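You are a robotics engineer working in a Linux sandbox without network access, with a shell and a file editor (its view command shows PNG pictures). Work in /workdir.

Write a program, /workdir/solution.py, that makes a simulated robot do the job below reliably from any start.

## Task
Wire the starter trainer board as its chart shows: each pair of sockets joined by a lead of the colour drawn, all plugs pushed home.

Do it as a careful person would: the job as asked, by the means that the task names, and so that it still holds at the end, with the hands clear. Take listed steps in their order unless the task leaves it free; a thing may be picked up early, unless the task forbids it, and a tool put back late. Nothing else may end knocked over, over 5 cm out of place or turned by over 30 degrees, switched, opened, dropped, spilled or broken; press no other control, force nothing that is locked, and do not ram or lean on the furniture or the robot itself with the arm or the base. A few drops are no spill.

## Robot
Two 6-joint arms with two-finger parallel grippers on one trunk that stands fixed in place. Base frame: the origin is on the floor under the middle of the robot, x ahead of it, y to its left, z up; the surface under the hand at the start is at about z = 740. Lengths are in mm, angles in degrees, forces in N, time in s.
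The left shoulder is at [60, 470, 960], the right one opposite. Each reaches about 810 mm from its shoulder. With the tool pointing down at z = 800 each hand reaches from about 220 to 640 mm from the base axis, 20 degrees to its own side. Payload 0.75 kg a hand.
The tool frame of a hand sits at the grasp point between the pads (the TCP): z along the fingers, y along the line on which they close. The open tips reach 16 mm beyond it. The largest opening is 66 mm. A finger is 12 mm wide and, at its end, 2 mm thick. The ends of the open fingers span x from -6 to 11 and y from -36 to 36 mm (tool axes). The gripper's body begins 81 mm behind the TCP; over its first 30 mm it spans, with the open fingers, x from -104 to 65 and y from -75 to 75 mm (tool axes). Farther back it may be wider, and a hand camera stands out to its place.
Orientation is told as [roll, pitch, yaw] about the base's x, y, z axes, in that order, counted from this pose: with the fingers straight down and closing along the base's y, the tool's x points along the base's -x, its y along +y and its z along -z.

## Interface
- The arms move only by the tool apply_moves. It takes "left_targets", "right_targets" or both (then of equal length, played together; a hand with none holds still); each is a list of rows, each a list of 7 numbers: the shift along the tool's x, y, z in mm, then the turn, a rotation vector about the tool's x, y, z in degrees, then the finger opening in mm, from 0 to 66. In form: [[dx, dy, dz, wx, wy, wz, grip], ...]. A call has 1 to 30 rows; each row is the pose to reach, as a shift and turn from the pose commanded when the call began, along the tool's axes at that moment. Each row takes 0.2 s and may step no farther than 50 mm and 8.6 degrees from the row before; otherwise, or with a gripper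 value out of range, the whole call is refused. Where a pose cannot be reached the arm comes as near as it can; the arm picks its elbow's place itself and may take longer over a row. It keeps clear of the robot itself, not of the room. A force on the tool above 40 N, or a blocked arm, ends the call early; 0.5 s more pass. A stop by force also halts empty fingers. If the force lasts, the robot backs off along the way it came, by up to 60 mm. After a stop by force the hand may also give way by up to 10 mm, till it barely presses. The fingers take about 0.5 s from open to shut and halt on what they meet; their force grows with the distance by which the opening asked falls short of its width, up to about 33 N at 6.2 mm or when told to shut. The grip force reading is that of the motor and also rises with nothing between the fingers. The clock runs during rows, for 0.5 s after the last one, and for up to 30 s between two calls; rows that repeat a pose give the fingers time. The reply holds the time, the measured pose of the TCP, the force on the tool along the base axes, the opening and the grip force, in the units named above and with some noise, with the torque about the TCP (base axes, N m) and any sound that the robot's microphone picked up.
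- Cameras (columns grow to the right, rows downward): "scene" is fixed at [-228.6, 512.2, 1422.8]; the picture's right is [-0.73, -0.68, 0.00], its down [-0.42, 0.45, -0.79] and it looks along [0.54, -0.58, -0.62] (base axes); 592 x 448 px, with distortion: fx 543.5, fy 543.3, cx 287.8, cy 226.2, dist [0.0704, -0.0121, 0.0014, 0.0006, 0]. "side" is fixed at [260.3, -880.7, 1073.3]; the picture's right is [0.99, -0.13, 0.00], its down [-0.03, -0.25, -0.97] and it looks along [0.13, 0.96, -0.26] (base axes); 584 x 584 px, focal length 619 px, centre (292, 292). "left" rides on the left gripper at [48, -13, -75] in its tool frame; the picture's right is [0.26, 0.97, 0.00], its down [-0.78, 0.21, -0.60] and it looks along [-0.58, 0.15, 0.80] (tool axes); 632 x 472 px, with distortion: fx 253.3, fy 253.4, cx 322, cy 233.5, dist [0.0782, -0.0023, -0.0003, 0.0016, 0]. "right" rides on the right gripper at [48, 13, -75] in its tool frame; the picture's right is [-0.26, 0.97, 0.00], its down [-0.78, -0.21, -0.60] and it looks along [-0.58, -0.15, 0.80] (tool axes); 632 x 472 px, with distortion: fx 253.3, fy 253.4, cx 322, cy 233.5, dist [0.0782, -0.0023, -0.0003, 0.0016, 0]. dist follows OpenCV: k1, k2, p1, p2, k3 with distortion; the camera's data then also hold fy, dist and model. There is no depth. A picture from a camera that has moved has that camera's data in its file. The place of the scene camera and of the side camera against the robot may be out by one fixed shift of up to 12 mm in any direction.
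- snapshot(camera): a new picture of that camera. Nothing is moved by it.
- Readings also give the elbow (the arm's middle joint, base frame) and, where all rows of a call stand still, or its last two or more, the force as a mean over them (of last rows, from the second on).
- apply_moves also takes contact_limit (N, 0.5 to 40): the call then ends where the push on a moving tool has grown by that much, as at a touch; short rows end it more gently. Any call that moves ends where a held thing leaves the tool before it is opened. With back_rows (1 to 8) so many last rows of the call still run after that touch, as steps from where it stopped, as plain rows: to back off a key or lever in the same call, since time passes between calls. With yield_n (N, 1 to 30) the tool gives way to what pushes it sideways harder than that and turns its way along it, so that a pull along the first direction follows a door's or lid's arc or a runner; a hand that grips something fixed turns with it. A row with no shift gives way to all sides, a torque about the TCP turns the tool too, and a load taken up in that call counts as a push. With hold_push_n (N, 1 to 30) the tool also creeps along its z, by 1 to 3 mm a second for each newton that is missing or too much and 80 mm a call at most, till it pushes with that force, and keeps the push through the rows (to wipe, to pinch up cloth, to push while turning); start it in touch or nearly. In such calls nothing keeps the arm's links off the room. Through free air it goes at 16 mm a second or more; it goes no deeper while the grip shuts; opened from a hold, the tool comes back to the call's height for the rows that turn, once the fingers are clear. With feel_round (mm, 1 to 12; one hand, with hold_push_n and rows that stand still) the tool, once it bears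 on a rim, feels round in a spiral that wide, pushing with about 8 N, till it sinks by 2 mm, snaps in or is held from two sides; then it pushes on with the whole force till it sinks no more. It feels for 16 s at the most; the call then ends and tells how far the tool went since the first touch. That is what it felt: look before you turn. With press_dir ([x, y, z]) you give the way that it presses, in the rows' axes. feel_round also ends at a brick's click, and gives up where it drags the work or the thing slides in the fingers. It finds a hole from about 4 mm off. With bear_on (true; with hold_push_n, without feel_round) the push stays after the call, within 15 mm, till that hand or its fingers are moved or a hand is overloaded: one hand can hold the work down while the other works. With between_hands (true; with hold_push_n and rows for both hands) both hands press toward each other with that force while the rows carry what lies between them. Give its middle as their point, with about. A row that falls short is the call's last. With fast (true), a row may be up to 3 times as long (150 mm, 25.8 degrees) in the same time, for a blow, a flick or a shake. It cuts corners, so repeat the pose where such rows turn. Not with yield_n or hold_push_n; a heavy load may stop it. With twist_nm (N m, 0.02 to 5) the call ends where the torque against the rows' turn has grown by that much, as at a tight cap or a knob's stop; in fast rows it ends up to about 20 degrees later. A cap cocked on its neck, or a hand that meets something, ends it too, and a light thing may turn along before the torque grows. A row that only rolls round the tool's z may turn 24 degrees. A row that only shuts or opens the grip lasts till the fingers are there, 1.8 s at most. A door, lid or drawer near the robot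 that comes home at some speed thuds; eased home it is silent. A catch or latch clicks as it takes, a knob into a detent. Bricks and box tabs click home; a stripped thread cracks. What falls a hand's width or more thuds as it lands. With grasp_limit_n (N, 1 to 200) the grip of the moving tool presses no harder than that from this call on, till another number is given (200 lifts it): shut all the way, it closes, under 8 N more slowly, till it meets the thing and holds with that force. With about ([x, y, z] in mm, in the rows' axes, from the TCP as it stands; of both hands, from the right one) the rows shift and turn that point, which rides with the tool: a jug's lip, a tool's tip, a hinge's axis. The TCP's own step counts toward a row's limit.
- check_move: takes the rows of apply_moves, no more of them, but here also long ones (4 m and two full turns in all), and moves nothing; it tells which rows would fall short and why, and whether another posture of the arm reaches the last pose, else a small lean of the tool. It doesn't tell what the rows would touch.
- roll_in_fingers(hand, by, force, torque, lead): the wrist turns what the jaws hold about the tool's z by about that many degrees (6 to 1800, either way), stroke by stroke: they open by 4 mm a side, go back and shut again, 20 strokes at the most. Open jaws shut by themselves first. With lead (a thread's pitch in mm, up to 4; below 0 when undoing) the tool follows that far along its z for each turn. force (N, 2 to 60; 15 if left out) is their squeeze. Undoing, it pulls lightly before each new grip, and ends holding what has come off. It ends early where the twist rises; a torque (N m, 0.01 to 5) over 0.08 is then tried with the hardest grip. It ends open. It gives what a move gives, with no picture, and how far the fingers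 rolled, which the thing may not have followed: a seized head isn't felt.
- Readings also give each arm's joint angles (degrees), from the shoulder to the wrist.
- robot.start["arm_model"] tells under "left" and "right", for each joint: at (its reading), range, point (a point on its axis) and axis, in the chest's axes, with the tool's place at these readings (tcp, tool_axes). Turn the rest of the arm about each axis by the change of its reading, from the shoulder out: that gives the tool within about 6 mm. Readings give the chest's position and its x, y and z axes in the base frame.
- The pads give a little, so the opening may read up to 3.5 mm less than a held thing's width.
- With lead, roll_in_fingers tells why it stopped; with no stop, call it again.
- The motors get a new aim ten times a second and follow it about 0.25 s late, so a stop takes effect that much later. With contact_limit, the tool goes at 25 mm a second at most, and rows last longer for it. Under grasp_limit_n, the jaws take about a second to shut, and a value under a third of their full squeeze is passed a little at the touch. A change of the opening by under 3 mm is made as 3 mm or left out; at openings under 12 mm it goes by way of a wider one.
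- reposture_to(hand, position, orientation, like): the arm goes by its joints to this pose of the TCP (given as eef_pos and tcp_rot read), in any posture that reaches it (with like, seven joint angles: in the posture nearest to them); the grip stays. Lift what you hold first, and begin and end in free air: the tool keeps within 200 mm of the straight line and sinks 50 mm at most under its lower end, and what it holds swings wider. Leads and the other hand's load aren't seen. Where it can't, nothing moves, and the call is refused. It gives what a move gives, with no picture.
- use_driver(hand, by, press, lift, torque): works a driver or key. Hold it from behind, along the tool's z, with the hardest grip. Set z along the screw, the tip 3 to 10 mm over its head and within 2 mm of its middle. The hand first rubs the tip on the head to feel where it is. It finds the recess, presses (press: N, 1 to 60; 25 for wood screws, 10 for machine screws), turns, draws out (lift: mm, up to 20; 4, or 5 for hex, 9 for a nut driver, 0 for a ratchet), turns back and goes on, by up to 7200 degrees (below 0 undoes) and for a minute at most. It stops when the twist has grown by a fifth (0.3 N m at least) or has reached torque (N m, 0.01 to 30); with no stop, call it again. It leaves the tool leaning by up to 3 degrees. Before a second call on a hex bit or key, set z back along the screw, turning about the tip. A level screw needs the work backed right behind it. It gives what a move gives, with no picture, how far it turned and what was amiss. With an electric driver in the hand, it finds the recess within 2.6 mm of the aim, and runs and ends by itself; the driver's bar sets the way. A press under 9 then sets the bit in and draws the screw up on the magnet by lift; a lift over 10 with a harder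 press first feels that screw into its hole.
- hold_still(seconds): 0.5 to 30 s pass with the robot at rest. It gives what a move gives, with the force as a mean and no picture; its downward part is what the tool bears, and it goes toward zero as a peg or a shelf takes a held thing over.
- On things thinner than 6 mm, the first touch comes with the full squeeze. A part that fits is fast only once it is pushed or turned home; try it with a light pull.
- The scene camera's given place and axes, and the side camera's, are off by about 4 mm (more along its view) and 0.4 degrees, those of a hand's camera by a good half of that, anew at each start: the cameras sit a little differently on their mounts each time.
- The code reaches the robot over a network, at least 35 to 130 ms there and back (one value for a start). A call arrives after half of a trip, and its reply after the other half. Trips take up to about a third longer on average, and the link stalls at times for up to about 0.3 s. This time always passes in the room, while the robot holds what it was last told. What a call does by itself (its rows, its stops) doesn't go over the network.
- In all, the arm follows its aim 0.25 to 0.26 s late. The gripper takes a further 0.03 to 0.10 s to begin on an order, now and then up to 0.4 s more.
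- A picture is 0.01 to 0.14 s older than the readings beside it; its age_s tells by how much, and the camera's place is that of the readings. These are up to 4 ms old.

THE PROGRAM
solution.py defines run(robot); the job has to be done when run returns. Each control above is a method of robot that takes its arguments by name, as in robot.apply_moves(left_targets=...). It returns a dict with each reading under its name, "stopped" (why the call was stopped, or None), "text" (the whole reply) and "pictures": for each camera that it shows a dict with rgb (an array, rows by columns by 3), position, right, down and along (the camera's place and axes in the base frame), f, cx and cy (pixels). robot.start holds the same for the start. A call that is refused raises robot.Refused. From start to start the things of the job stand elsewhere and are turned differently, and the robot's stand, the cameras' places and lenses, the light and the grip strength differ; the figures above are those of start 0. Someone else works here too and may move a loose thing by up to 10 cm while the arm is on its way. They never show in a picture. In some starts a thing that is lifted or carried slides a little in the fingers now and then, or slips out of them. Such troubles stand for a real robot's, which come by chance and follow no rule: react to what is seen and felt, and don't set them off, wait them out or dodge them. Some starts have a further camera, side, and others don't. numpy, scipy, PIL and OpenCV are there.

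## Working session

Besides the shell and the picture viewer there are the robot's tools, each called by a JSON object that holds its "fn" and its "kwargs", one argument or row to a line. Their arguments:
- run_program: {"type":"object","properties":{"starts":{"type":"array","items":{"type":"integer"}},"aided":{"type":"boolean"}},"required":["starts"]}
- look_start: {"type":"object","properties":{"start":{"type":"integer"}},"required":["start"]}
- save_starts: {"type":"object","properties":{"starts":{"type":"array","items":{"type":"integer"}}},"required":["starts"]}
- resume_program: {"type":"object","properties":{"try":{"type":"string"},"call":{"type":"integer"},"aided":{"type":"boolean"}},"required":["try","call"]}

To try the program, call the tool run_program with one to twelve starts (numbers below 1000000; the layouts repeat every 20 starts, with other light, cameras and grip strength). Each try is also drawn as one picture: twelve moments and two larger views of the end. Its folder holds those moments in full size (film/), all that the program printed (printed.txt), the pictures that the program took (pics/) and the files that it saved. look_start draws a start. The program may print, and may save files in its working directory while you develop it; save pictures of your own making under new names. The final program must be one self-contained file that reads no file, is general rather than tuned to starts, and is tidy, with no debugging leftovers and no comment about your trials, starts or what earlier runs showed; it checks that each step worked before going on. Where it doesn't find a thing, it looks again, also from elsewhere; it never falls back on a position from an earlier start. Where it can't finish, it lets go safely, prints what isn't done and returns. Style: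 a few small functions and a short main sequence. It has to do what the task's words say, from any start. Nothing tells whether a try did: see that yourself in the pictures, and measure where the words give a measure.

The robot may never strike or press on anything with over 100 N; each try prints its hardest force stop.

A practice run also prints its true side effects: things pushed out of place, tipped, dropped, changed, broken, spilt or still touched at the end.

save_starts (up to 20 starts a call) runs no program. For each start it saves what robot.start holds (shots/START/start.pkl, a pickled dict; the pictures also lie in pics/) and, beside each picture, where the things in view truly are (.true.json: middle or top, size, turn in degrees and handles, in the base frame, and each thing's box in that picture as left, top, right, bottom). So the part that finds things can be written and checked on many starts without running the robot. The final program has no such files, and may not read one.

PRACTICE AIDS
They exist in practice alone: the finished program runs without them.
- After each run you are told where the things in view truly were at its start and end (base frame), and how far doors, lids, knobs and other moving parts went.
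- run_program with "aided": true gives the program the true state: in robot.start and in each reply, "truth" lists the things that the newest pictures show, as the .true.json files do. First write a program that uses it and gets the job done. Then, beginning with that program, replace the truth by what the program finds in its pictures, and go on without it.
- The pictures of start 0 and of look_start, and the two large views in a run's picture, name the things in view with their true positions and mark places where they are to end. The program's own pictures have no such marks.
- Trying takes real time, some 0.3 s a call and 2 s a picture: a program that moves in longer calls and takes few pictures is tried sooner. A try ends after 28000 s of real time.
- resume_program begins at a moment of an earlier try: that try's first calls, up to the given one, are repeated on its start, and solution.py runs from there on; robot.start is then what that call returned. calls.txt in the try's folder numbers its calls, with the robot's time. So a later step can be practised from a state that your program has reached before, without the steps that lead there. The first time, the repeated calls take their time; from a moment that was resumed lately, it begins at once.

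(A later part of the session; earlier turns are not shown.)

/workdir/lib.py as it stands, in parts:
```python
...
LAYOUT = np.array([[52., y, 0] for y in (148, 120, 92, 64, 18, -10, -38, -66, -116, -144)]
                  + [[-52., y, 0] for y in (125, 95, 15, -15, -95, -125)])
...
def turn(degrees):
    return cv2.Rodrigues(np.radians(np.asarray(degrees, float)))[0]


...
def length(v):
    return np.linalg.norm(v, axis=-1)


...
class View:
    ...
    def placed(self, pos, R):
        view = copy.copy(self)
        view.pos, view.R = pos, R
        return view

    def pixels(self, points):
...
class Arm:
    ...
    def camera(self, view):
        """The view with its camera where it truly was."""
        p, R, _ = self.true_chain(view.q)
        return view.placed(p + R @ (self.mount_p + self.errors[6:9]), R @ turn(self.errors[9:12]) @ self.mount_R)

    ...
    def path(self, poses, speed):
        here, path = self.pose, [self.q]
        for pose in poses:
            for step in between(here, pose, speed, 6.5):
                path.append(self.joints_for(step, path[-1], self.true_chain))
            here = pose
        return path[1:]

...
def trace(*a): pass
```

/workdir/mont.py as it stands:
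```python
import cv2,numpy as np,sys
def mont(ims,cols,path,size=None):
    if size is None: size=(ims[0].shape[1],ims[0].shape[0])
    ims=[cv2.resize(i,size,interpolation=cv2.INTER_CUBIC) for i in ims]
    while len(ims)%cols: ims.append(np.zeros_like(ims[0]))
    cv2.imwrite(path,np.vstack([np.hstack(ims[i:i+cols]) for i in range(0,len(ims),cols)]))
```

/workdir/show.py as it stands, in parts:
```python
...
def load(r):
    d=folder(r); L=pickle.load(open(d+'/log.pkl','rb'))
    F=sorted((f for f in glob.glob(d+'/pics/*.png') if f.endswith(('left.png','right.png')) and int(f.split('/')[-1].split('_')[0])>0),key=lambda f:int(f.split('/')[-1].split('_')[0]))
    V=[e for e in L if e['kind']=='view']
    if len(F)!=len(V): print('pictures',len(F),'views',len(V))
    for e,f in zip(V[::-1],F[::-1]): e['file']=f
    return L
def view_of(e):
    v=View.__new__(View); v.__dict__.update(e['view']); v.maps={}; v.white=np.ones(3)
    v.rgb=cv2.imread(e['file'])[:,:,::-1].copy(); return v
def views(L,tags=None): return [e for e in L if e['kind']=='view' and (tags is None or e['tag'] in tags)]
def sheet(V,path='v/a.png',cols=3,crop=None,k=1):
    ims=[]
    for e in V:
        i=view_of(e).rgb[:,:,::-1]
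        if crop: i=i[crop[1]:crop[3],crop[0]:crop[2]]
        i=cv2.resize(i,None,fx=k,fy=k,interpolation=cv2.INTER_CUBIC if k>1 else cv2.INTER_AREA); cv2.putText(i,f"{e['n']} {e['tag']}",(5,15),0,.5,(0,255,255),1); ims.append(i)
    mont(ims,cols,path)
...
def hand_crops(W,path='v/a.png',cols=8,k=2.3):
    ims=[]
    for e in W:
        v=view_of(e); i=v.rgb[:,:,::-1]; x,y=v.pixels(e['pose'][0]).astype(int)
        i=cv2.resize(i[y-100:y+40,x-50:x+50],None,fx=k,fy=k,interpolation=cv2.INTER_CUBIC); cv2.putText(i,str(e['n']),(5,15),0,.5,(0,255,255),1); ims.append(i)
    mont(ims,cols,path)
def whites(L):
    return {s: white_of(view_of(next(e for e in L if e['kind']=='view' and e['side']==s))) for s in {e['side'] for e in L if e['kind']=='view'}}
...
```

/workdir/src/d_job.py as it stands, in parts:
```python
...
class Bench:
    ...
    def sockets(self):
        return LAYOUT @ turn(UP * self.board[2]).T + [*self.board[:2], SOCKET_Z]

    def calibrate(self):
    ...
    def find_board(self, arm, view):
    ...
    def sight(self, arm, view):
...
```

```bash
cd /workdir; cat > pushes.sh <<'E'
for r in "$@"; do echo "#### $r"; f=$r/trace.txt; [ -f $f ] || f=$r/printed.txt; grep "====\|hop\|push\|SNAP\|TROUBLE\|nib" $f | sed 's/array//g; s/  */ /g; s/^\[[0-9]* [0-9]*s\] //' | awk '/====/{printf "\n%s:", $2} /^hop/{printf "H"} /^nib/{printf " L%s",$2} /^push/{gsub(/[\[\],]/," "); if ($2!="p12" && $2!="n6") printf " %s:%.0f", $2,$5} /^SNAP/{printf " *"} /TROUBLE/{printf " %s",substr($0,1,70)}' | paste -sd'|' ; done
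E
sh pushes.sh runs/013*; grep -h racked runs/013_start{7,10}/printed.txt | sed 's/array//g; s/  */ /g' | cut -c1-500; grep -h "match\|sight" runs/013_start10/printed.txt | head -12;  grep -h "cal" runs/013_start10/printed.txt | head -8 | cut -c1-250
```

```text
#### runs/013_start10
|1: TROUBLE no plug|96: TROUBLE no plug|4: TROUBLE no plug|A1: TROUBLE no plug|0B: TROUBLE no plug|2: TROUBLE no plug|3: TROUBLE no plug|97:H p17:-12 w18:-14 w20:-18 *|+A:H p17:-12 t18:-16 *|95:H p17:-10 r16:-13 r20:-13 r24:-18 *|+B:H p17:-12 L0 n12:4 n16:2 n20:1 *|X2:H p17:-9 w18:-11 w20:-12 w23:-13 w26:-16 L0 *|0A:H p17:-16 *|X1:H p17:-10 t18:-13 t20:-16 *|98:HHH p17:-12 r16:-17 *
#### runs/013_start5
|1:H p17:-13 t18:-17 *|96:H p17:-16 *|4:H p17:-13 r16:-16 *|A1:H p17:-16 *|0B:H p17:-12 L10 n12:6 n16:5 n20:5 n24:5 n28:5 n32:5 TROUBLE a pose is out of reach|A2:H p17:-13 w18:-16 w20:-19 *|2:H p17:-11 t18:-14 t20:-17 *|3: TROUBLE missed|97:H p17:-14 r16:-16 *|+A:HH p17:-13 L0 n12:-1 n16:-1 n20:-1 n24:-1 n28:-1 TROUBLE stopped in row 2 (left hand): the force on the tool passed its|95:H p17:-15 w18:-18 *|+B:H p17:-11 t18:-14 t20:-17 t23:-22 *|X2:H p17:-11 r16:-12 r20:-12 r24:-12 r28:-14 L0 n12:3 n16:3 n20:1 n24:-1 *|0A:HH p17:-13 L0 n12:-0 *|X1:HH p17:-11 w18:-14 w20:-17 *|98:HH *
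#### runs/013_start6
|1:H p17:-10 r16:-12 r20:-12 r24:-12 r28:-15 L0 n12:3 n16:2 n20:1 n24:0 n28:-1 *|96:H p17:-12 L0 n12:3 n16:3 n20:-1 *|4:H p17:-12 w18:-14 w20:-16 *|A1:H p17:-11 t18:-14 t20:-16 t23:-19 *|0B:H p17:-13 r16:-14 r20:-19 *|A2:HH p17:-9 L0 n12:4 n16:3 n20:3 n24:2 n28:-0 *|2:HH p17:-12 w18:-14 w20:-16 w23:-18 w26:-20 L0 n12:2 n16:3 n20:1 n24:-1 *|3:H p17:-11 t18:-13 t20:-15 t23:-17 t26:-20 *|97:H p17:-13 r16:-13 r20:-13 r24:-15 r28:-17 L0 n12:5 n16:2 n20:1 *|+A:H p17:-12 L0 n12:3 n16:1 *|95:H p17:-12 w18:-16 w20:-20 *|+B:H p17:-12 t18:-14 t20:-18 *|X2:H p17:-10 r16:-11 r20:-11 r24:-11 r28:-12 L0 n12:5 n16:3 n20:2 *|0A:H p17:-15 *|X1:H p17:-16 *|98:H p17:-13 L0 n12:4 n16:4 n20:1 *
#### runs/013_start7
|1: TROUBLE no plug|96: TROUBLE no plug|4: TROUBLE no plug|A1: TROUBLE no plug|0B: TROUBLE no plug|A2: TROUBLE no plug|2: TROUBLE no plug|3: TROUBLE no plug|97:HH p17:-12 t18:-14 t20:-16 *|+A:H p17:-12 r16:-15 *|95:H p17:-13 L0 n12:3 n16:3 n20:1 TROUBLE a pose is out of reach
#### runs/013_start8
|1:H p17:-12 r16:-14 r20:-18 *|96:H p17:-13 L0 n12:5 n16:1 *|4:H p17:-11 w18:-17 *|A1:H p17:-12 t18:-18 *|0B:H p17:-12 r16:-15 r20:-16 r24:-17 r28:-19 L10 n12:5 n16:5 n20:5 n24:5 n28:5 TROUBLE stopped in row 2 (right hand): the force on the tool passed it|A2:HH p17:-15 *|2:H p17:-14 L0 n12:-0 *|3: TROUBLE no plug|97:H p17:-10 w18:-15 w20:-19 *|+A:H p17:-16 *|95:H p17:-11 t18:-17 t20:-22 *|+B:H p17:-12 r16:-12 r20:-12 r24:-13 r28:-18 L0 n12:5 n16:4 n20:4 n24:3 n28:1 *|X2:H p17:-11 L0 n12:5 n16:2 *|0A:H p17:-12 w18:-15 w20:-18 *|X1:H p17:-9 t18:-14 t20:-19 *|98:HH p17:-14 r16:-14 *
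#### runs/013_start9
|1:H p17:-17 *|96:H p17:-16 *|4:H p17:-11 t18:-15 *|A1:H p17:-12 r16:-12 r20:-16 *|0B:H p17:-12 L10 n12:6 n16:6 n20:6 n24:6 TROUBLE stopped in row 2 (right hand): the force on the tool passed it|A2:H p17:-14 w18:-18 w20:-23 *|2:H p17:-16 *|3:H p17:-12 t18:-15 t20:-19 *|97:H p17:-12 r16:-13 r20:-13 r24:-17 r28:-18 L0 n12:5 n16:5 n20:1 *|+A:H p17:-16 L0 n12:-0 n16:-0 n20:-0 n24:-0 n28:-0 TROUBLE stopped in row 2 (left hand): the force on the tool passed its|95:H p17:-18 *|+B:H p17:-11 w18:-16 w20:-21 w23:-25 *|X2:H p17:-15 *|0A:H p17:-16 *|X1:HH p17:-12 t18:-16 *|98:H p17:-12 r16:-15 r20:-21 *
[18 24s] racked [('yellow', ([ 202.4 , -193.28, 792. ])), ('yellow', ([ 239.4 , -192.08, 792. ])), ('yellow', ([ 281.09, -200.99, 792. ])), ('yellow', ([ 293.3 , -190.84, 792. ])), ('yellow', ([ 317.12, -200.4 , 792. ])), ('yellow', ([ 330.3 , -190.77, 792. ])), ('yellow', ([ 352.68, -191.2 , 792. ])), ('yellow', ([ 368.14, -190.7 , 792. ])), ('yellow', ([ 406.87, -190.43, 792. ])), ('blue', ([ 446.06, -190.31, 792. ]))] {('right', 'yellow'): ([217.13, 169.2 , 31.8 ]), ('right', 'blue'): ([43. ,
[36 54s] racked [('red', ([218.02, 218.26, 792. ])), ('red', ([252.8 , 217.78, 792. ])), ('red', ([289.4 , 216.99, 792. ])), ('red', ([325.58, 216.53, 792. ])), ('blue', ([361.13, 216.04, 792. ])), ('blue', ([396.83, 215.54, 792. ])), ('green', ([432.66, 214.91, 792. ])), ('green', ([467.65, 214.29, 792. ]))] {('right', 'yellow'): ([217.13, 169.2 , 31.8 ]), ('right', 'blue'): ([43. , 56.55, 91.26]), ('left', 'blue'): ([ 65.88, 93.79, 161.53]), ('left', 'green'): ([ 59.19, 135.31, 69.27]), ('left
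[18 26s] racked [('yellow', ([ 213.56, -202.38, 792. ])), ('yellow', ([ 249.39, -200.28, 792. ])), ('yellow', ([ 285.27, -198.19, 792. ])), ('yellow', ([ 321.34, -196.19, 792. ])), ('yellow', ([ 357.45, -194.11, 792. ])), ('yellow', ([ 393.73, -192.01, 792. ])), ('blue', ([ 431.03, -191.57, 792. ]))] {('right', 'yellow'): ([203.98, 153.85, 16.08]), ('right', 'blue'): ([43.67, 59.29, 96.13])}
[36 61s] racked [('red', ([218.98, 223.46, 792. ])), ('red', ([254.95, 223.91, 792. ])), ('red', ([291.36, 224.75, 792. ])), ('red', ([328.01, 225.22, 792. ])), ('blue', ([363.41, 225.35, 792. ])), ('blue', ([400.12, 226.44, 792. ])), ('green', ([436.47, 227.22, 792. ])), ('green', ([472.61, 227.73, 792. ]))] {('right', 'yellow'): ([203.98, 153.85, 16.08]), ('right', 'blue'): ([43.67, 59.29, 96.13]), ('left', 'blue'): ([ 56.76, 72.51, 115.31]), ('left', 'red'): ([148.35, 37.19, 28.21]), ('left',
[4 5s] match 13 11
[6 7s] match 13 11
[8 10s] sight [4, 5, 6, 7, 8, 9, 13]
[10 14s] sight [3, 4, 5, 6, 7, 8, 9, 13, 14, 15]
[12 17s] sight [5, 6, 7, 8, 9, 12, 13, 14, 15]
[14 20s] sight [0, 1, 2, 3, 4, 5, 6, 7, 10, 11]
[16 23s] sight [6, 7, 8, 9, 14, 15]
[18 26s] sight [8, 9]
[22 35s] match 14 13
[24 38s] match 10 10
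[26 41s] sight [0, 1, 2, 10]
[28 46s] sight [0, 1, 2, 3, 4, 5, 6, 7, 10, 11, 12]
[4 5s] cal [353.07 -40.36   0.98] [-0. -0.  0. -0.  0.  0. -0. -0.  0.  0. -0. -0. -0. -0.  0.] [-3.09 -0.83  0.85  3.16  0.6  -2.16  0.05 -1.07  0.26 -0.96  0.51 -0.16  0.83 -0.44  0.02] [0.21 1.05]
[6 7s] cal [353.38 -38.63  -1.97] [ 0. -0. -0. -0. -0.  0. -0.  0. -0.  0.  0. -0. -0.  0.  0.] [-6.22 -1.46  2.31  7.89 -0.5  -2.32 -0.1  -2.84  0.53 -1.12 -0.4   0.61  1.   -1.27  0.03] [0.36 1.45]
[8 10s] cal [356.89  -9.79  -2.69] [-0. -0. -0.  0. -0. -0.  0.  0.  0.  0.  0.  0. -0. -0.  0.] [-6.29 -1.2   1.36  9.62 -2.29 -1.29 -0.98  1.75  4.26 -0.22  0.31 -0.61  0.25  0.62 -0.21] [0.1  0.32]
[10 14s] cal [355.78  -8.41  -2.71] [-0. -0.  0. -0.  0. -0.  0.  0. -0.  0.  0.  0. -0. -0. -0.] [-6.08 -1.9   0.24  9.68 -2.01 -1.67 -1.09  1.71  4.35 -0.37  0.17 -0.03 -0.54 -0.35 -0.54] [0.09 0.27]
[12 17s] cal [347.58  -3.19  -2.19] [-0.  0.  0. -0.  0. -0. -0. -0. -0. -0.  0. -0.  0. -0.  0.] [-5.18 -1.92  0.8   9.98 -2.1  -1.39 -0.55  1.99  3.9  -0.3  -0.05 -0.03 -0.59  0.34 -0.46] [0.11 0.31]
[14 20s] cal [318.81  14.93   1.42] [-0. -0.  0. -0.  0. -0.  0. -0. -0. -0.  0. -0.  0. -0.  0.] [-1.68 -1.5   0.47 10.04 -2.01 -1.49 -0.25  2.03  4.41 -0.28 -0.11 -0.03 -0.35  0.33 -0.79] [0.12 0.35]
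[16 23s] cal [304.93  22.83   3.1 ] [-0. -0. -0.  0. -0. -0. -0.  0.  0.  0. -0.  0. -0.  0.  0.] [ 0.   -1.42  0.5  10.01 -2.03 -1.49 -0.32  2.09  4.7  -0.26 -0.09 -0.03 -0.32  0.5  -1.08] [0.11 0.36]
[22 35s] cal [305.17  22.59   3.03] [ 0.05 -0.28  1.24  0.45  1.92  0.52  0.23  0.23 -0.05 -0.69  1.   -0.72  0.35 -0.82  0.14] [-0.04 -1.43  0.51 10.03 -2.01 -1.48 -0.3   2.09  4.7  -0.27 -0.1  -0.02 -0.33  0.51 -1.07] [0.15 0.69]
```

```bash
cd /workdir; for s in 5 6 7 8 9 10; do grep " cal " runs/013_start$s/printed.txt | tail -1 | sed 's/  */ /g' | cut -c1-260; done; for s in 3 4; do grep " cal " runs/012_start$s/printed.txt | tail -1 | sed 's/  */ /g' | cut -c1-260; done; grep -A8 "==== 3" runs/013_start{5,8}/printed.txt | sed 's/  */ /g' | cut -c1-200; python - <<'E'
from show import *
W=[]
for r in ('13_5','13_8'):
    L=load(r); n=[e['n'] for e in L if e['kind']=='trace' and e['args'][:2]==['====','3']][0]
    V=views(L); i=[k for k,e in enumerate(V) if e['n']>n][0]
    W+=V[i:i+2]
L=load('13_10'); W+=views(L)[:2]
sheet(W,cols=3,k=.85)
E
```

```text
[36 63s] cal [323.03 2.61 0.85] [-1.11 0.31 -0.28 0.95 1.7 -0.76 -4.96 0.61 1.19 0.22 -0.02 0.01 0.12 -0.1 0.55] [ 1.31 0.42 -0.36 -1.41 -1.5 0.67 0.04 0.21 -0.51 -0.13 -0.27 0. 0.13 0.11 -0.21] [0.1 0.23]
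[36 60s] cal [322.96 -2.71 -0.47] [-0.47 0.13 -0.74 2.7 -1.16 0.39 -1.84 0.01 -0.78 -0.06 -0.02 0. 0.1 -0.83 0.79] [-1. 0.01 -0.5 1.17 1.9 1.42 4.1 -0.59 -3.08 0.03 0.05 0.02 -0.11 -0.11 0.29] [0.14 0.34]
[36 54s] cal [317.03 -3.38 -0.84] [ 0.66 -0.16 0.22 0.32 -0.57 6.4 2.82 -0.09 -3.96 -0.02 -0.08 -0.03 -0.05 -0.22 -0.14] [ 0.99 0.2 0.01 -3.74 1.52 4.13 0.15 0.59 -0.19 0.05 -0.04 0.01 -0.13 -0. 0.01] [0.05 0.19]
[36 62s] cal [323.93 0.33 0.3 ] [-0.99 -0.71 0.27 2.32 -0.5 0.9 1.54 2.21 0.8 -0.06 -0.12 -0.03 -0.15 -0.5 0.97] [ 0.61 -0.21 0.13 -1.16 -1.27 -2.78 0.5 2.14 -2.7 -0.09 0.02 -0.03 -0.06 -0.2 0.25] [0.09 0.27]
[36 61s] cal [319.66 -1.52 -0.68] [ 1. 0.17 0.2 -1.48 -1.22 1.16 -0.87 -1.54 2.31 -0.46 0.25 0.02 0.06 -0.02 -0.62] [-0.92 -0.05 0.69 0.95 1.54 -1. 1.7 -0.68 -2.84 0.02 -0.29 0.01 0.09 0.63 -0.85] [0.14 0.36]
[36 61s] cal [325.6 5.33 0.71] [-1.31 -0.56 0.12 1.37 0.34 -2.77 -1.45 1.96 2.27 -0.32 -0.03 -0.01 -0.18 -0.46 0.8 ] [-2.65 -2.15 -0.04 9.73 -2.43 -1.53 -0.76 1.43 2.21 -0.42 0.1 -0.03 -0.41 -2.09 3.16] [0.22 0.7 ]
[36 64s] cal [317.77 1.35 0.11] [ 0.79 0.39 0.04 -2.68 1.9 -3.82 0.19 0.41 -1.97 0.18 0.2 0.01 0.33 0.07 0.13] [-0.02 0.23 -0.46 0.6 1.91 2.83 -0.82 -1.84 1.16 -0.62 -0.38 0.03 0.32 0.1 0.13] [0.12 0.4 ]
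[36 62s] cal [323.21 -0.13 0.11] [-1.17 -1.24 0.64 3.26 -0.76 -0.83 -0.13 3.19 -1.03 0.25 0.28 -0.03 -0.5 -0.56 1.16] [-0.43 -0.16 -0.55 1.47 0.12 2.76 -0.56 0.64 -2.57 -0.47 0.13 0. 0.02 -0.45 0.92] [0.15 0.41]
runs/013_start5/printed.txt:[246 334s] ==== 3 right yellow
runs/013_start5/printed.txt-[248 338s] locate [ 361.78 -202.72 791.82] [-0.09 -0.01 1. ] foot [-2.13 -0.84 -0.04] boot 135 score 0.27 seen 0.54
runs/013_start5/printed.txt-[251 342s] locate [ 360.64 -206.87 790.8 ] [-0.2 -0.19 0.96] foot [-0.13 0.34 -0.04] boot 129 score 0.18 seen 0.51
runs/013_start5/printed.txt-[256 348s] settled -45 (4, array([ 0.39, -0.67, -0.25]))
runs/013_start5/printed.txt-[257 349s] closed 1.7 [0.68 1.01 0.41]
runs/013_start5/printed.txt-[257 349s] TROUBLE missed
runs/013_start5/printed.txt-[265 361s] ==== 97 left red
runs/013_start5/printed.txt-[267 363s] locate [216.78 220.93 792.04] [-0.03 0.05 1. ] foot [ 1.58 -1.66 0.1 ] boot 93 score 0.71 seen 0.59
runs/013_start5/printed.txt-[270 368s] locate [216.89 220.7 791.99] [ 0.01 -0.04 1. ] foot [0.52 0.79 0.01] boot 90 score 0.56 seen 0.62
--
runs/013_start8/printed.txt:[303 369s] ==== 3 right yellow
runs/013_start8/printed.txt-[305 372s] locate [ 355.07 -204.16 791.8 ] [-0.05 -0.11 0.99] foot [ 0.82 -0.45 0.01] boot -60 score 0.01 seen 0.13
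runs/013_start8/printed.txt-[305 372s] TROUBLE no plug
runs/013_start8/printed.txt-[313 382s] ==== 97 left red
runs/013_start8/printed.txt-[315 385s] locate [220.41 219.41 792.07] [-0.02 0.01 1. ] foot [ 1.39 -0.33 0.07] boot 93 score 0.69 seen 0.60
runs/013_start8/printed.txt-[318 389s] locate [220.45 218.78 792.1 ] [-0.01 -0.04 1. ] foot [1.09 0.58 0.12] boot 90 score 0.56 seen 0.62
runs/013_start8/printed.txt-[321 393s] settled -45 (2, array([-0.03, -0.52, 0.65]))
runs/013_start8/printed.txt-[322 394s] closed 10.2 [ 0.08 -0.33 0.76]
runs/013_start8/printed.txt-[325 401s] held 10.2 [-0.18 0.5 0.3 ] tip [12.17 0.08 44.61] [ 0. 0.08 -0.55] score 0.47
```

View /workdir/v/a.png

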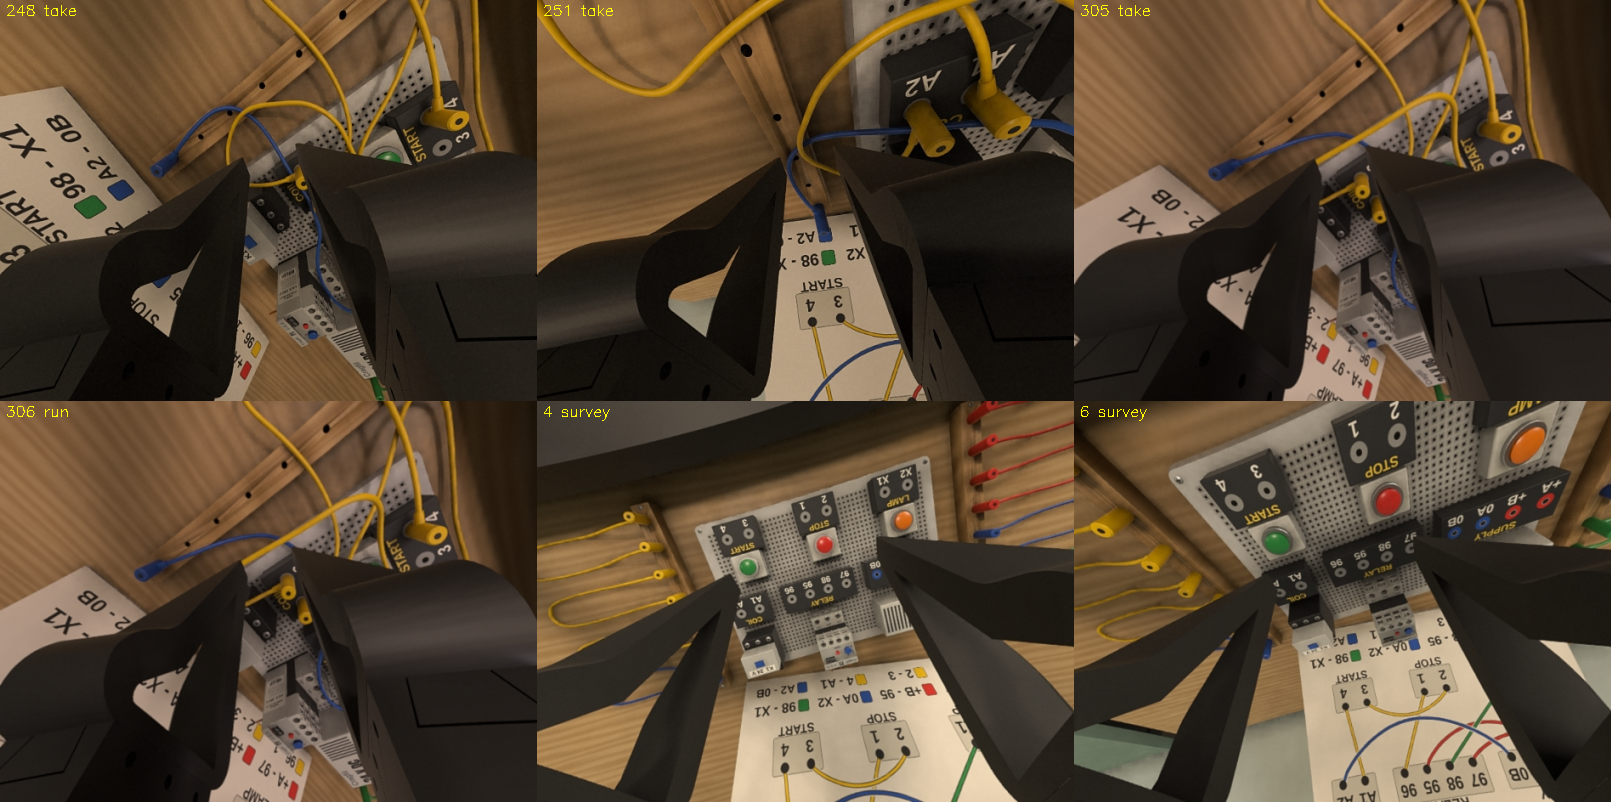

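```bash
cd /workdir; cat > replay.py <<'E'
from show import *
import time
class FakeRobot:
    def __init__(s,n): s.start=pickle.load(open(f'/workdir/shots/{n}/start.pkl','rb'))
def survey_views(r,tag='survey'):
    L=load(r); w=whites(L); out=[]
    for e in views(L,[tag]):
        v=view_of(e); v.white=w[e['side']]; out.append((e['side'],v))
    return L,out
E
grep -h racked runs/013_start{5,8}/printed.txt | sed 's/array//g; s/  */ /g; s/{.*//' | cut -c1-500
python - <<'E'
from replay import *
for r in ('13_10','13_7'):
    L,V=survey_views(r); b=Bench(FakeRobot(r.split('_')[1]))
    arms={a.side:a for a in b.arms}
    for k,(side,v) in enumerate(V):
        arm=arms[side]; v=arm.camera(v)
        if k%8>1 or not b.find_board(arm,v): b.sight(arm,v)
        if k%8==7:
            for _ in range(3):
                t=time.time(); b.calibrate(); print(k,b.board,arm.errors,time.time()-t)
    print(b.arms[1].errors)
    for arm,view,i,uv in b.sights: print(arm.side,len(i),length(arm.camera(view).pixels(b.sockets[i])-uv).round(1))
E
```

```text
[18 27s] racked [('yellow', ([ 229.42, -222.12, 792. ])), ('yellow', ([ 265.4 , -222.42, 792. ])), ('yellow', ([ 301.39, -222.7 , 792. ])), ('yellow', ([ 337.38, -222.99, 792. ])), ('yellow', ([ 366.71, -201.48, 792. ])), ('yellow', ([ 373.35, -223.29, 792. ])), ('yellow', ([ 409.24, -223.38, 792. ])), ('blue', ([ 445.52, -223.78, 792. ])), ('blue', ([ 481.93, -225.02, 792. ]))] 
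[36 63s] racked [('red', ([216.21, 221.04, 792. ])), ('red', ([252.72, 221.66, 792. ])), ('red', ([288.41, 221.9 , 792. ])), ('red', ([324.97, 223. , 792. ])), ('blue', ([360.72, 223.16, 792. ])), ('blue', ([397.09, 223.97, 792. ])), ('green', ([433.21, 224.48, 792. ])), ('green', ([469.13, 225.24, 792. ]))] 
[18 26s] racked [('yellow', ([ 225.27, -221.25, 792. ])), ('yellow', ([ 261.07, -221.43, 792. ])), ('yellow', ([ 296.98, -221.59, 792. ])), ('yellow', ([ 332.94, -221.78, 792. ])), ('yellow', ([ 355.77, -200.52, 792. ])), ('yellow', ([ 369.03, -221.87, 792. ])), ('yellow', ([ 405.04, -222.11, 792. ])), ('blue', ([ 441.42, -222.24, 792. ])), ('blue', ([ 477.59, -222.52, 792. ]))] 
[36 62s] racked [('red', ([219.52, 219.49, 792. ])), ('red', ([255.62, 220.24, 792. ])), ('red', ([291.63, 221.08, 792. ])), ('red', ([327.67, 220.33, 792. ])), ('blue', ([363.77, 220.32, 792. ])), ('blue', ([399.97, 220.53, 792. ])), ('green', ([436.16, 221.07, 792. ])), ('green', ([473.09, 222.59, 792. ]))] 
7 [304.93  22.83   3.1 ] [ 0.   -1.42  0.5  10.01 -2.03 -1.49 -0.32  2.09  4.7  -0.26 -0.09 -0.03 -0.32  0.5  -1.08] 0.24429869651794434
7 [304.93  22.83   3.1 ] [ 0.   -1.42  0.5  10.01 -2.03 -1.49 -0.32  2.09  4.7  -0.26 -0.09 -0.03 -0.32  0.5  -1.08] 0.09100914001464844
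7 [304.93  22.83   3.1 ] [ 0.   -1.42  0.5  10.01 -2.03 -1.49 -0.32  2.09  4.7  -0.26 -0.09 -0.03 -0.32  0.5  -1.08] 0.0936737060546875
15 [325.6    5.33   0.71] [-1.31 -0.56  0.12  1.37  0.34 -2.77 -1.45  1.96  2.27 -0.32 -0.03 -0.01 -0.18 -0.46  0.8 ] 0.5337684154510498
15 [325.6    5.33   0.71] [-1.31 -0.56  0.12  1.37  0.34 -2.77 -1.45  1.96  2.27 -0.32 -0.03 -0.01 -0.18 -0.46  0.8 ] 0.7967913150787354
15 [325.6    5.33   0.71] [-1.31 -0.56  0.12  1.37  0.34 -2.77 -1.45  1.96  2.27 -0.32 -0.03 -0.01 -0.18 -0.46  0.8 ] 0.18526911735534668
[-2.65 -2.15 -0.04  9.73 -2.43 -1.53 -0.76  1.43  2.21 -0.42  0.1  -0.03 -0.41 -2.09  3.16]
right 11 [0.7 0.6 0.5 0.5 0.4 0.5 0.6 0.4 0.3 0.  0.3]
right 11 [0.2 0.2 0.2 0.9 0.2 0.3 0.3 0.4 0.5 0.6 0.7]
right 7 [1.1 0.6 0.3 0.3 0.6 0.7 1.1]
right 10 [0.7 0.6 0.6 0.6 0.6 0.9 1.  0.2 0.1 0.4]
right 9 [0.5 0.3 0.2 0.2 0.3 0.7 0.6 0.3 0.7]
right 10 [1.1 0.9 0.6 0.4 0.2 0.4 0.8 1.2 1.5 1.4]
right 6 [1.5 1.7 2.5 3.1 1.4 1.9]
left 13 [0.3 0.2 0.2 0.1 0.1 0.2 0.2 0.5 0.4 0.3 0.3 0.3 0.3]
left 10 [0.2 0.2 0.3 0.4 0.6 0.5 0.5 0.4 0.2 0.2]
left 4 [0.4 0.7 0.9 1.6]
left 11 [0.7 0.6 0.4 0.4 0.3 0.3 0.2 0.2 0.3 0.1 0.2]
left 8 [0.2 0.2 0.3 0.3 0.2 0.3 0.5 0.6]
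left 8 [0.2 0.3 0.3 0.4 0.6 1.1 1.1 1.5]
left 9 [0.9 0.6 0.5 0.3 0.2 0.4 0.6 0.4 0.2]
left 6 [0.3 0.3 0.3 0.3 0.7 0.6]
pictures 53 views 52Traceback (most recent call last):
  File "<stdin>", line 7, in <module>
  File "/workdir/lib.py", line 515, in sight
    for i, socket in enumerate(self.sockets):
                               ^^^^^^^^^^^^
  File "/workdir/lib.py", line 488, in sockets
    return LAYOUT @ turn(UP * self.board[2]).T + [*self.board[:2], SOCKET_Z]
                              ~~~~~~~~~~^^^
TypeError: 'NoneType' object is not subscriptable
```

```bash
cd /workdir; cat > cal_t.py <<'E'
from replay import *
import os
if not os.path.exists('/tmp/sights.pkl'):
    D={}
    for r in ('12_3','12_4','13_5','13_6','13_8','13_9','13_10'):
        L,V=survey_views(r); b=Bench(FakeRobot(r.split('_')[1])); arms={a.side:a for a in b.arms}
        for k,(side,v) in enumerate(V):
            arm=arms[side]; v=arm.camera(v)
            if k%8>1 or not b.find_board(arm,v): b.sight(arm,v)
        for a in b.arms: a.robot=None; a.reply=None
        for s in b.sights: s[1].rgb=None; s[1].maps={}
        D[r]=b
    pickle.dump(D,open('/tmp/sights.pkl','wb'))
D=pickle.load(open('/tmp/sights.pkl','rb'))
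T=LAYOUT+[322,0,778]
def fit(b,arm,extra):
    S=[s for s in b.sights if s[0] is arm]
    spread=np.r_[1,1,1,3,3,4,2,2,2,.25,.25,.25,.7,.7,.7,extra]
    def f(x):
        x=x*spread; arm.errors=x[:15]; out=[]
        for _,v,i,uv in S:
            w=v.placed(v.pos,v.R); w.q=v.q+x[21:27]*(v.q-arm.q0)/100
            c=arm.camera(w); W=turn(x[18:21]); o=arm.points[0]
            c=c.placed(o+W@(c.pos-o)+x[15:18],W@c.R)
            out.append((c.pixels(T[i])-uv).ravel())
        return np.concatenate(out+[x/np.maximum(spread,1e-9)/4])
    r=least_squares(f,np.r_[arm.errors/spread[:15],np.zeros(12)],loss='soft_l1',f_scale=.5,max_nfev=25)
    return r.x*spread,r.cost
z=1e-6
for r,b in D.items():
    for arm in b.arms:
        res=[fit(b,arm,e) for e in (np.full(12,z),np.r_[5,5,5,np.full(9,z)],np.r_[z,z,z,1,1,z,np.full(6,z)],np.r_[np.full(6,z),np.full(6,1.)])]
        print(r,arm.side,[round(c,1) for x,c in res],res[0][0][:15].round(1),'shift',res[1][0][15:18].round(1),'tilt',res[2][0][18:20].round(1),'gain',res[3][0][21:].round(1))
E
time python cal_t.py | sed 's/  */ /g; s/np.float64//g'
```

```text
12_3 left [(5.8), (2.0), (5.7), (4.0)] [ 0.5 1.3 -1. -2.7 2. -4.2 -0.1 -0.2 -1.1 -0. 0.3 0. 0.8 -0.5 -0.3] shift [ 4.7 0. -0. ] tilt [-0.3 -0.2] gain [-0.5 -1.5 -0.6 -0.1 -0.6 -0.3]
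12_3 right [(8.2), (4.5), (5.5), (5.8)] [-0.4 0.5 -1.2 0.5 1.9 2.6 -1.5 -1.3 1.2 -0.4 -0.2 0. 0.5 -0.7 0.5] shift [ 3.2 -1.7 -1.6] tilt [0.3 0.9] gain [-0.4 -0.9 -0.7 -0.1 -0.2 -0.2]
12_4 left [(5.4), (1.3), (4.5), (1.6)] [-1.1 -1.4 0.7 3.2 -0.8 -0.8 -0.1 3.3 -1.2 0.3 0.3 -0. -0.6 -0.7 1.4] shift [-0.6 3.1 0.9] tilt [0.8 0.4] gain [ 0.5 0.7 -0.3 -0.2 -0.1 -0. ]
12_4 right [(5.1), (2.3), (2.2), (2.8)] [-0.4 -0.4 -0. 1.6 0.1 2.9 -0.2 0.4 -2.5 -0.5 0. 0. -0.2 0.1 0.7] shift [-3.2 -1.7 -0.9] tilt [-0.8 1.3] gain [ 0.5 0.7 0.2 -0.6 0.5 -0. ]
13_5 left [(9.9), (1.5), (9.7), (7.2)] [-0.8 0.8 -1.3 0.8 1.7 -1.2 -5.9 -0. 1.6 -0. 0.3 0. 0.4 -1.1 0.7] shift [ 5.8 1.9 -0.6] tilt [ 0.1 -0.2] gain [-0.3 -1.1 -0.8 0.1 -0.6 -0.3]
13_5 right [(12.8), (1.3), (12.3), (9.7)] [ 1.1 -0.3 1.5 -1.1 -1.4 1.1 1.2 -1.2 -1.8 -0.6 -0.6 0. -0.5 2.2 -1.1] shift [-7.7 1. -2.3] tilt [-0.4 0.7] gain [ 0.5 1. 0.5 -0.7 0.3 0.3]
13_6 left [(7.5), (3.3), (6.5), (5.3)] [-0.6 -0.6 0.3 2.8 -1.2 0.7 -1.5 0.7 -1.7 0.2 -0.1 -0. -0.4 -0.2 1.1] shift [-4.7 1. -1.3] tilt [0.4 0.7] gain [ 0.6 0.9 0.5 -0.2 0.7 0.2]
13_6 right [(3.5), (2.4), (3.2), (2.9)] [-0.7 0.5 -1.1 1.1 1.9 1.2 3.6 -0. -2.7 0.2 0.2 0. 0.2 -0.4 -0. ] shift [ 2.6 -0.1 -0.5] tilt [ 0.5 -0.2] gain [-0.3 -0.2 -0.1 0.4 0.3 -0.1]
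13_8 left [(4.2), (1.8), (3.6), (2.6)] [-0.8 -0.8 0.1 2.3 -0.6 0.9 1.3 2.2 0.6 -0.1 -0. -0. -0.2 -0.9 1.5] shift [ 0.6 2. -1.6] tilt [0.1 0.5] gain [ 0.1 0.3 -0.2 -0.3 0.1 -0.1]
13_8 right [(5.8), (1.2), (5.2), (4.8)] [ 0.7 -0.5 1. -1. -1.2 -2.6 1.5 1.5 -3. -0.3 -0.2 -0. -0.3 0.8 -0.1] shift [-5. -0.1 0.9] tilt [-0.3 0.5] gain [ 0.5 0.4 0.4 -0.2 0.3 0.1]
13_9 left [(9.2), (3.4), (8.5), (5.5)] [ 0.6 0.1 0.8 -1.3 -1.1 1.3 -0.3 -1. 2.1 -0.3 0.1 0. -0. 0.9 -1.3] shift [-2.8 -3. 0. ] tilt [-0.6 -0.7] gain [-0.1 -0.6 -0.1 -0. -0.7 0.2]
13_9 right [(12.5), (1.6), (10.9), (8.4)] [-1. 1.1 -0.9 0.8 1.7 -1.6 1. -0.3 -3.1 0.2 -0.1 0. 0.7 -0.5 -0.6] shift [ 8.9 0.1 -0.7] tilt [ 0.8 -1.1] gain [-1.2 -1.7 -1.1 0.2 -1. -0.4]
13_10 left [(3.2), (1.0), (3.1), (2.1)] [-0.7 -0.1 -0.5 1.4 0.3 -2.9 -2. 1.7 3.1 -0.4 0. -0. 0.1 -0.7 0.5] shift [1.7 1.7 0.8] tilt [0. 0.2] gain [-0. -0.5 -0.5 0.1 -0.4 -0.1]
13_10 right [(29.7), (3.5), (21.2), (8.4)] [-2.7 -3.2 2.1 9.9 -2. -1. 1.2 -1.3 -0.7 -1.1 -0.4 0. -1.4 0.3 2.4] shift [-9.9 -9.4 4.4] tilt [-3.4 3. ] gain [ 2. 1.7 -0.7 -1.1 0.7 0.2]
real	2m13.835s
user	2m16.466s
sys	0m1.451s
```

```bash
cd /workdir; python - <<'E' | sed 's/  */ /g; s/np.float64//g'
exec(open('cal_t.py').read().split("def fit")[0])
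def fit(b,arm,spread):
    S=[s for s in b.sights if s[0] is arm]
    def f(x):
        x=x*spread; arm.errors=x[:15]; out=[]
        for _,v,i,uv in S:
            c=arm.camera(v); c=c.placed(c.pos+x[15:18],c.R)
            out.append((c.pixels(T[i])-uv).ravel())
        return np.concatenate(out+[x/np.maximum(spread,1e-9)/4])
    r=least_squares(f,np.zeros(18),loss='soft_l1',f_scale=.5,max_nfev=25)
    return r.x*spread,r.cost
z=1e-6
for r,b in D.items():
    for arm in b.arms:
        res=[fit(b,arm,e) for e in (np.r_[1,1,1,3,3,4,2,2,2,.25,.25,.25,.7,.7,.7,6,6,6],np.r_[1,1,1,3,3,4,2,2,2,.25,.25,.25,z,z,z,6,6,6])]
        print(r,arm.side,[round(c,1) for x,c in res],res[0][0].round(1),'bias',arm.bias.round(1))
E
```

```text
12_3 left [(2.0), (3.2)] [ 0.9 0.6 -0. -2.7 1.9 -3.8 0.3 0.3 -1.6 0.1 0.2 0. 0.4 0.2 -0.2 4.7 0. -0. ] bias [ 1.4 -0.6 0. ]
12_3 right [(4.5), (5.6)] [-0.1 0.1 -0.3 0.6 2. 2.8 -1. -1.7 1.1 -0.6 -0.4 0. 0.3 0.4 -0.3 3.2 -1.7 -1.6] bias [-0.2 0.5 -0.3]
12_4 left [(1.3), (1.7)] [-1. -0.6 0.6 3.4 -0.7 -0.9 0.2 3. 0. 0.2 0.1 -0. -0.3 -0. 0.1 -0.6 3.1 0.9] bias [ 1. -0.5 0.1]
12_4 right [(2.3), (2.4)] [-0.5 0.1 -0.6 1.6 0.2 2.7 -0.6 1.1 -1.7 -0.4 0.1 -0. 0.2 0.1 -0.1 -3.2 -1.7 -0.9] bias [-0.6 0.4 0.2]
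13_5 left [(1.4), (2.1)] [-0.2 0.3 -0.3 1. 1.7 -0.8 -5. 0.6 1.3 0.2 -0. 0. 0.1 0.1 0.3 5.8 1.9 -0.6] bias [-1.1 -0.5 0.2]
13_5 right [(1.3), (1.4)] [ 0.5 0. -0.1 -1.4 -1.4 0.7 -0.1 0.2 -0.9 -0.1 -0.2 -0. -0. 0.4 -0.5 -7.7 1. -2.3] bias [ 0.4 -0.3 -0.2]
13_6 left [(3.3), (3.5)] [-0.9 -0.1 -0.6 2.7 -1.1 0.4 -1.9 -0.1 -0.9 -0.1 -0. 0. 0. -0.5 0.5 -4.7 1. -1.3] bias [-0.7 1.2 0.1]
13_6 right [(2.4), (2.4)] [-0.5 0. -0.5 1.2 1.9 1.4 4. -0.5 -2.9 0.1 0.1 0. -0.1 0. 0. 2.6 -0. -0.5] bias [ 0.4 -1.2 -0.1]
13_8 left [(1.8), (2.0)] [-0.7 -0.8 0.4 2.4 -0.4 0.9 1.4 2.1 0.7 -0.1 -0.1 -0. -0.2 -0.1 0.4 0.6 2. -1.6] bias [-0.3 -0.6 0.3]
13_8 right [(1.2), (1.3)] [ 0.3 0.2 -0.1 -1.1 -1.3 -2.8 0.7 2.3 -1.9 -0. -0. -0. 0.1 -0.2 -0.1 -5. -0.1 1. ] bias [0.4 0.5 0.1]
13_9 left [(3.4), (4.1)] [ 0.3 -0.1 0.3 -1.5 -1.2 1.2 -1. -1.4 1.7 -0.4 0.3 0. -0.1 -0.2 -0.2 -2.8 -3. 0. ] bias [0.5 0.7 0.1]
13_9 right [(1.6), (1.9)] [-0.2 -0.5 0.9 0.9 1.6 -1. 1.5 -1. -4. -0.1 -0.2 0. -0.1 0.5 -0.3 8.9 0.1 -0.7] bias [-0.7 -0.1 0.4]
13_10 left [(1.0), (1.2)] [-0.5 -0. -0.2 1.5 0.2 -2.8 -1.9 2. 3.8 -0.3 -0.1 -0. 0. -0.4 0.1 1.7 1.7 0.8] bias [-0.9 -0.5 -0. ]
13_10 right [(3.4), (4.6)] [ -3.1 -0.5 0.1 10. -2.2 -1.5 0.2 2.3 6.2 -0.2 -0.2 -0. 0.1 0.2 -1.1 -10. -9.4 4.5] bias [0.9 0.2 0.3]
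```

```bash
cd /workdir; python - <<'E'
from replay import *
L=load('13_7')
for e in [e for e in L if e['kind']=='move'][-6:]: print(e['n'],e['tag'],e['q'],e['aims'][-1],e['pose'][0])
s=FakeRobot(7).start['arm_model']['left']; print(s['range'],s['at']); print(np.array(s['point']),np.array(s['axis']))
L=load('13_6')
name=None
for e in L:
    if e['kind']=='trace' and e['args'][0]=='====': name=e['args'][1]; done=False
    if e['kind']=='move' and e['tag']=='plain' and not done: print(name,e['side'],e['q'].round(0)); done=True
E
```

```text
pictures 53 views 52
192 plain [58.25 66.1  23.53 -0.38 90.73 27.39] [58.13 65.07 25.88 -0.08 89.39 27.5 ] [369.13 -42.08 828.11]
193 plain [58.24 66.15 23.19 -0.38 91.02 27.38] [58.13 65.07 25.71  0.05 89.57 27.5 ] [369.23 -42.09 829.31]
194 plain [58.25 65.85 24.25 -0.42 90.4  27.4 ] [58.13 65.95 25.95  0.05 89.79 27.5 ] [368.83 -41.37 826.91]
195 plain [58.25 66.62 22.72 -0.41 91.38 27.59] [58.13 66.57 26.66  0.05 89.35 27.5 ] [368.84 -41.49 826.91]
196 plain [58.25 66.53 23.32 -0.41 90.87 27.59] [58.13 67.17 26.96  0.05 89.33 27.25] [368.84 -41.38 824.71]
198 press_top [58.23 66.35 23.67 -0.41 90.68 27.57] [58.21 67.44 16.25  0.05 96.77 27.25] [368.94 -41.13 824.73]
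[[-175.0, 175.0], [-104.0, 70.0], [0.0, 0.0], [2.0, 178.0], [-175.0, 175.0], [-105.0, 126.0], [-175.0, 175.0]] [40.75, 8.26, 0.0, 85.55, 0.06, 86.86, 40.7]
[[ 60.  470.  -48. ]
 [ 60.  470.    0. ]
 [ 60.  470.    0. ]
 [137.3 403.4 288.3]
 [288.5 273.2 275.1]
 [364.1 208.  268.4]
 [363.1 208.7 163.7]] [[ 0.    0.   -1.  ]
 [ 0.65  0.76  0.  ]
 [ 0.    0.    0.  ]
 [ 0.65  0.76  0.  ]
 [-0.76  0.65  0.07]
 [ 0.65  0.76 -0.  ]
 [ 0.01 -0.01  1.  ]]
1 right [ 61.  32.  94.  15.  42. -57.]
96 right [ 48.  34.  91.  16.  42. -56.]
4 right [ 63.  19. 118. -15.  31.  41.]
A1 right [ 47.  26. 105.   9.  31. -29.]
0B right [ 57.  56.  48.   9.  63. -44.]
A2 right [ 48.  21. 119. -13.  13.  16.]
2 right [ 67.  35.  88.   2.  41. -13.]
3 right [ 67.  21. 114. -22.  31.  51.]
97 left [57. 40. 78. -8. 49. 19.]
+A left [  40.   33.   93.   15.   60. -111.]
95 left [ 62.  52.  56. -13.  62.  40.]
+B left [ 46.  28. 100.   8.  41. -37.]
X2 left [ 59.  18. 120.  -2.  28.  -8.]
0A left [ 45.  35.  90.  16.  51. -72.]
X1 left [ 55.  24. 110.  18.  39. -66.]
98 left [ 56.  44.  72.   3.  50. -23.]
```

```bash
cd /workdir; python - <<'E'
from replay import *
L=load('13_6')
T=[e for e in L if e['kind']=='truth']
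print(len(T)); 
for t in T[-3]['things']: print(t)
W=[]
for r in ('13_6','13_5','13_8'):
    L=load(r); V=views(L,['press_top']); W+=V[:8] if r=='13_6' else V[:4]
hand_crops(W,cols=8,k=2)
E
```

```text
130
{'name': 'red patch lead', 'centre': [285.0, 109.0, 766.0], 'corners': [[366.0, 157.0, 787.0], [216.0, 135.0, 757.0], [215.0, 102.0, 756.0], [362.0, 18.0, 787.0]], 'top_z': 787.0}
{'name': 'red banana plug', 'centre': [374.0, 18.0, 785.0], 'size': [12.0, 12.0, 46.0], 'yaw': -89.0, 'tilt': 0, 'foot_top_z': [762.0, 808.0]}
{'name': 'red banana plug', 'centre': [374.0, 148.0, 785.0], 'size': [12.0, 12.0, 46.0], 'yaw': -136.0, 'tilt': 0, 'foot_top_z': [762.0, 808.0]}
{'name': 'red patch lead', 'centre': [286.0, 30.0, 775.0], 'corners': [[362.0, -40.0, 787.0], [368.0, 109.0, 786.0], [207.0, 54.0, 771.0], [207.0, 32.0, 775.0]], 'top_z': 787.0}
{'name': 'red banana plug', 'centre': [374.0, -38.0, 785.0], 'size': [12.0, 12.0, 46.0], 'yaw': -80.0, 'tilt': 1, 'foot_top_z': [762.0, 808.0]}
{'name': 'red banana plug', 'centre': [374.0, 120.0, 785.0], 'size': [12.0, 12.0, 46.0], 'yaw': -31.0, 'tilt': 1, 'foot_top_z': [762.0, 808.0]}
{'name': 'blue patch lead', 'centre': [362.0, 179.0, 792.0], 'corners': [[431.0, 221.0, 814.0], [411.0, 229.0, 811.0], [274.0, 136.0, 788.0], [368.0, 102.0, 789.0]], 'top_z': 814.0}
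{'name': 'blue banana plug', 'centre': [270.0, 125.0, 786.0], 'size': [12.0, 12.0, 46.0], 'yaw': 159.0, 'tilt': 0, 'foot_top_z': [763.0, 809.0]}
{'name': 'blue banana plug', 'centre': [374.0, 92.0, 786.0], 'size': [12.0, 12.0, 46.0], 'yaw': -149.0, 'tilt': 1, 'foot_top_z': [763.0, 810.0]}
{'name': 'green patch lead', 'centre': [374.0, 128.0, 790.0], 'corners': [[421.0, 184.0, 799.0], [384.0, 205.0, 792.0], [280.0, 101.0, 787.0], [380.0, 1.0, 787.0]], 'top_z': 799.0}
{'name': 'green banana plug', 'centre': [270.0, 95.0, 785.0], 'size': [12.0, 12.0, 46.0], 'yaw': 122.0, 'tilt': 0, 'foot_top_z': [762.0, 808.0]}
{'name': 'green banana plug', 'centre': [374.0, -10.0, 785.0], 'size': [12.0, 12.0, 46.0], 'yaw': 150.0, 'tilt': 1, 'foot_top_z': [762.0, 808.0]}
{'name': 'yellow patch lead', 'centre': [266.0, -125.0, 770.0], 'corners': [[365.0, -74.0, 787.0], [264.0, -25.0, 787.0], [215.0, -186.0, 752.0], [241.0, -199.0, 765.0]], 'top_z': 787.0}
{'name': 'yellow banana plug', 'centre': [270.0, -15.0, 785.0], 'size': [12.0, 12.0, 46.0], 'yaw': -31.0, 'tilt': 0, 'foot_top_z': [762.0, 808.0]}
{'name': 'yellow banana plug', 'centre': [374.0, -66.0, 785.0], 'size': [12.0, 12.0, 46.0], 'yaw': -45.0, 'tilt': 0, 'foot_top_z': [762.0, 808.0]}
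{'name': 'yellow patch lead', 'centre': [299.0, -206.0, 770.0], 'corners': [[362.0, -120.0, 787.0], [267.0, -137.0, 788.0], [266.0, -249.0, 764.0], [321.0, -285.0, 761.0]], 'top_z': 788.0}
```

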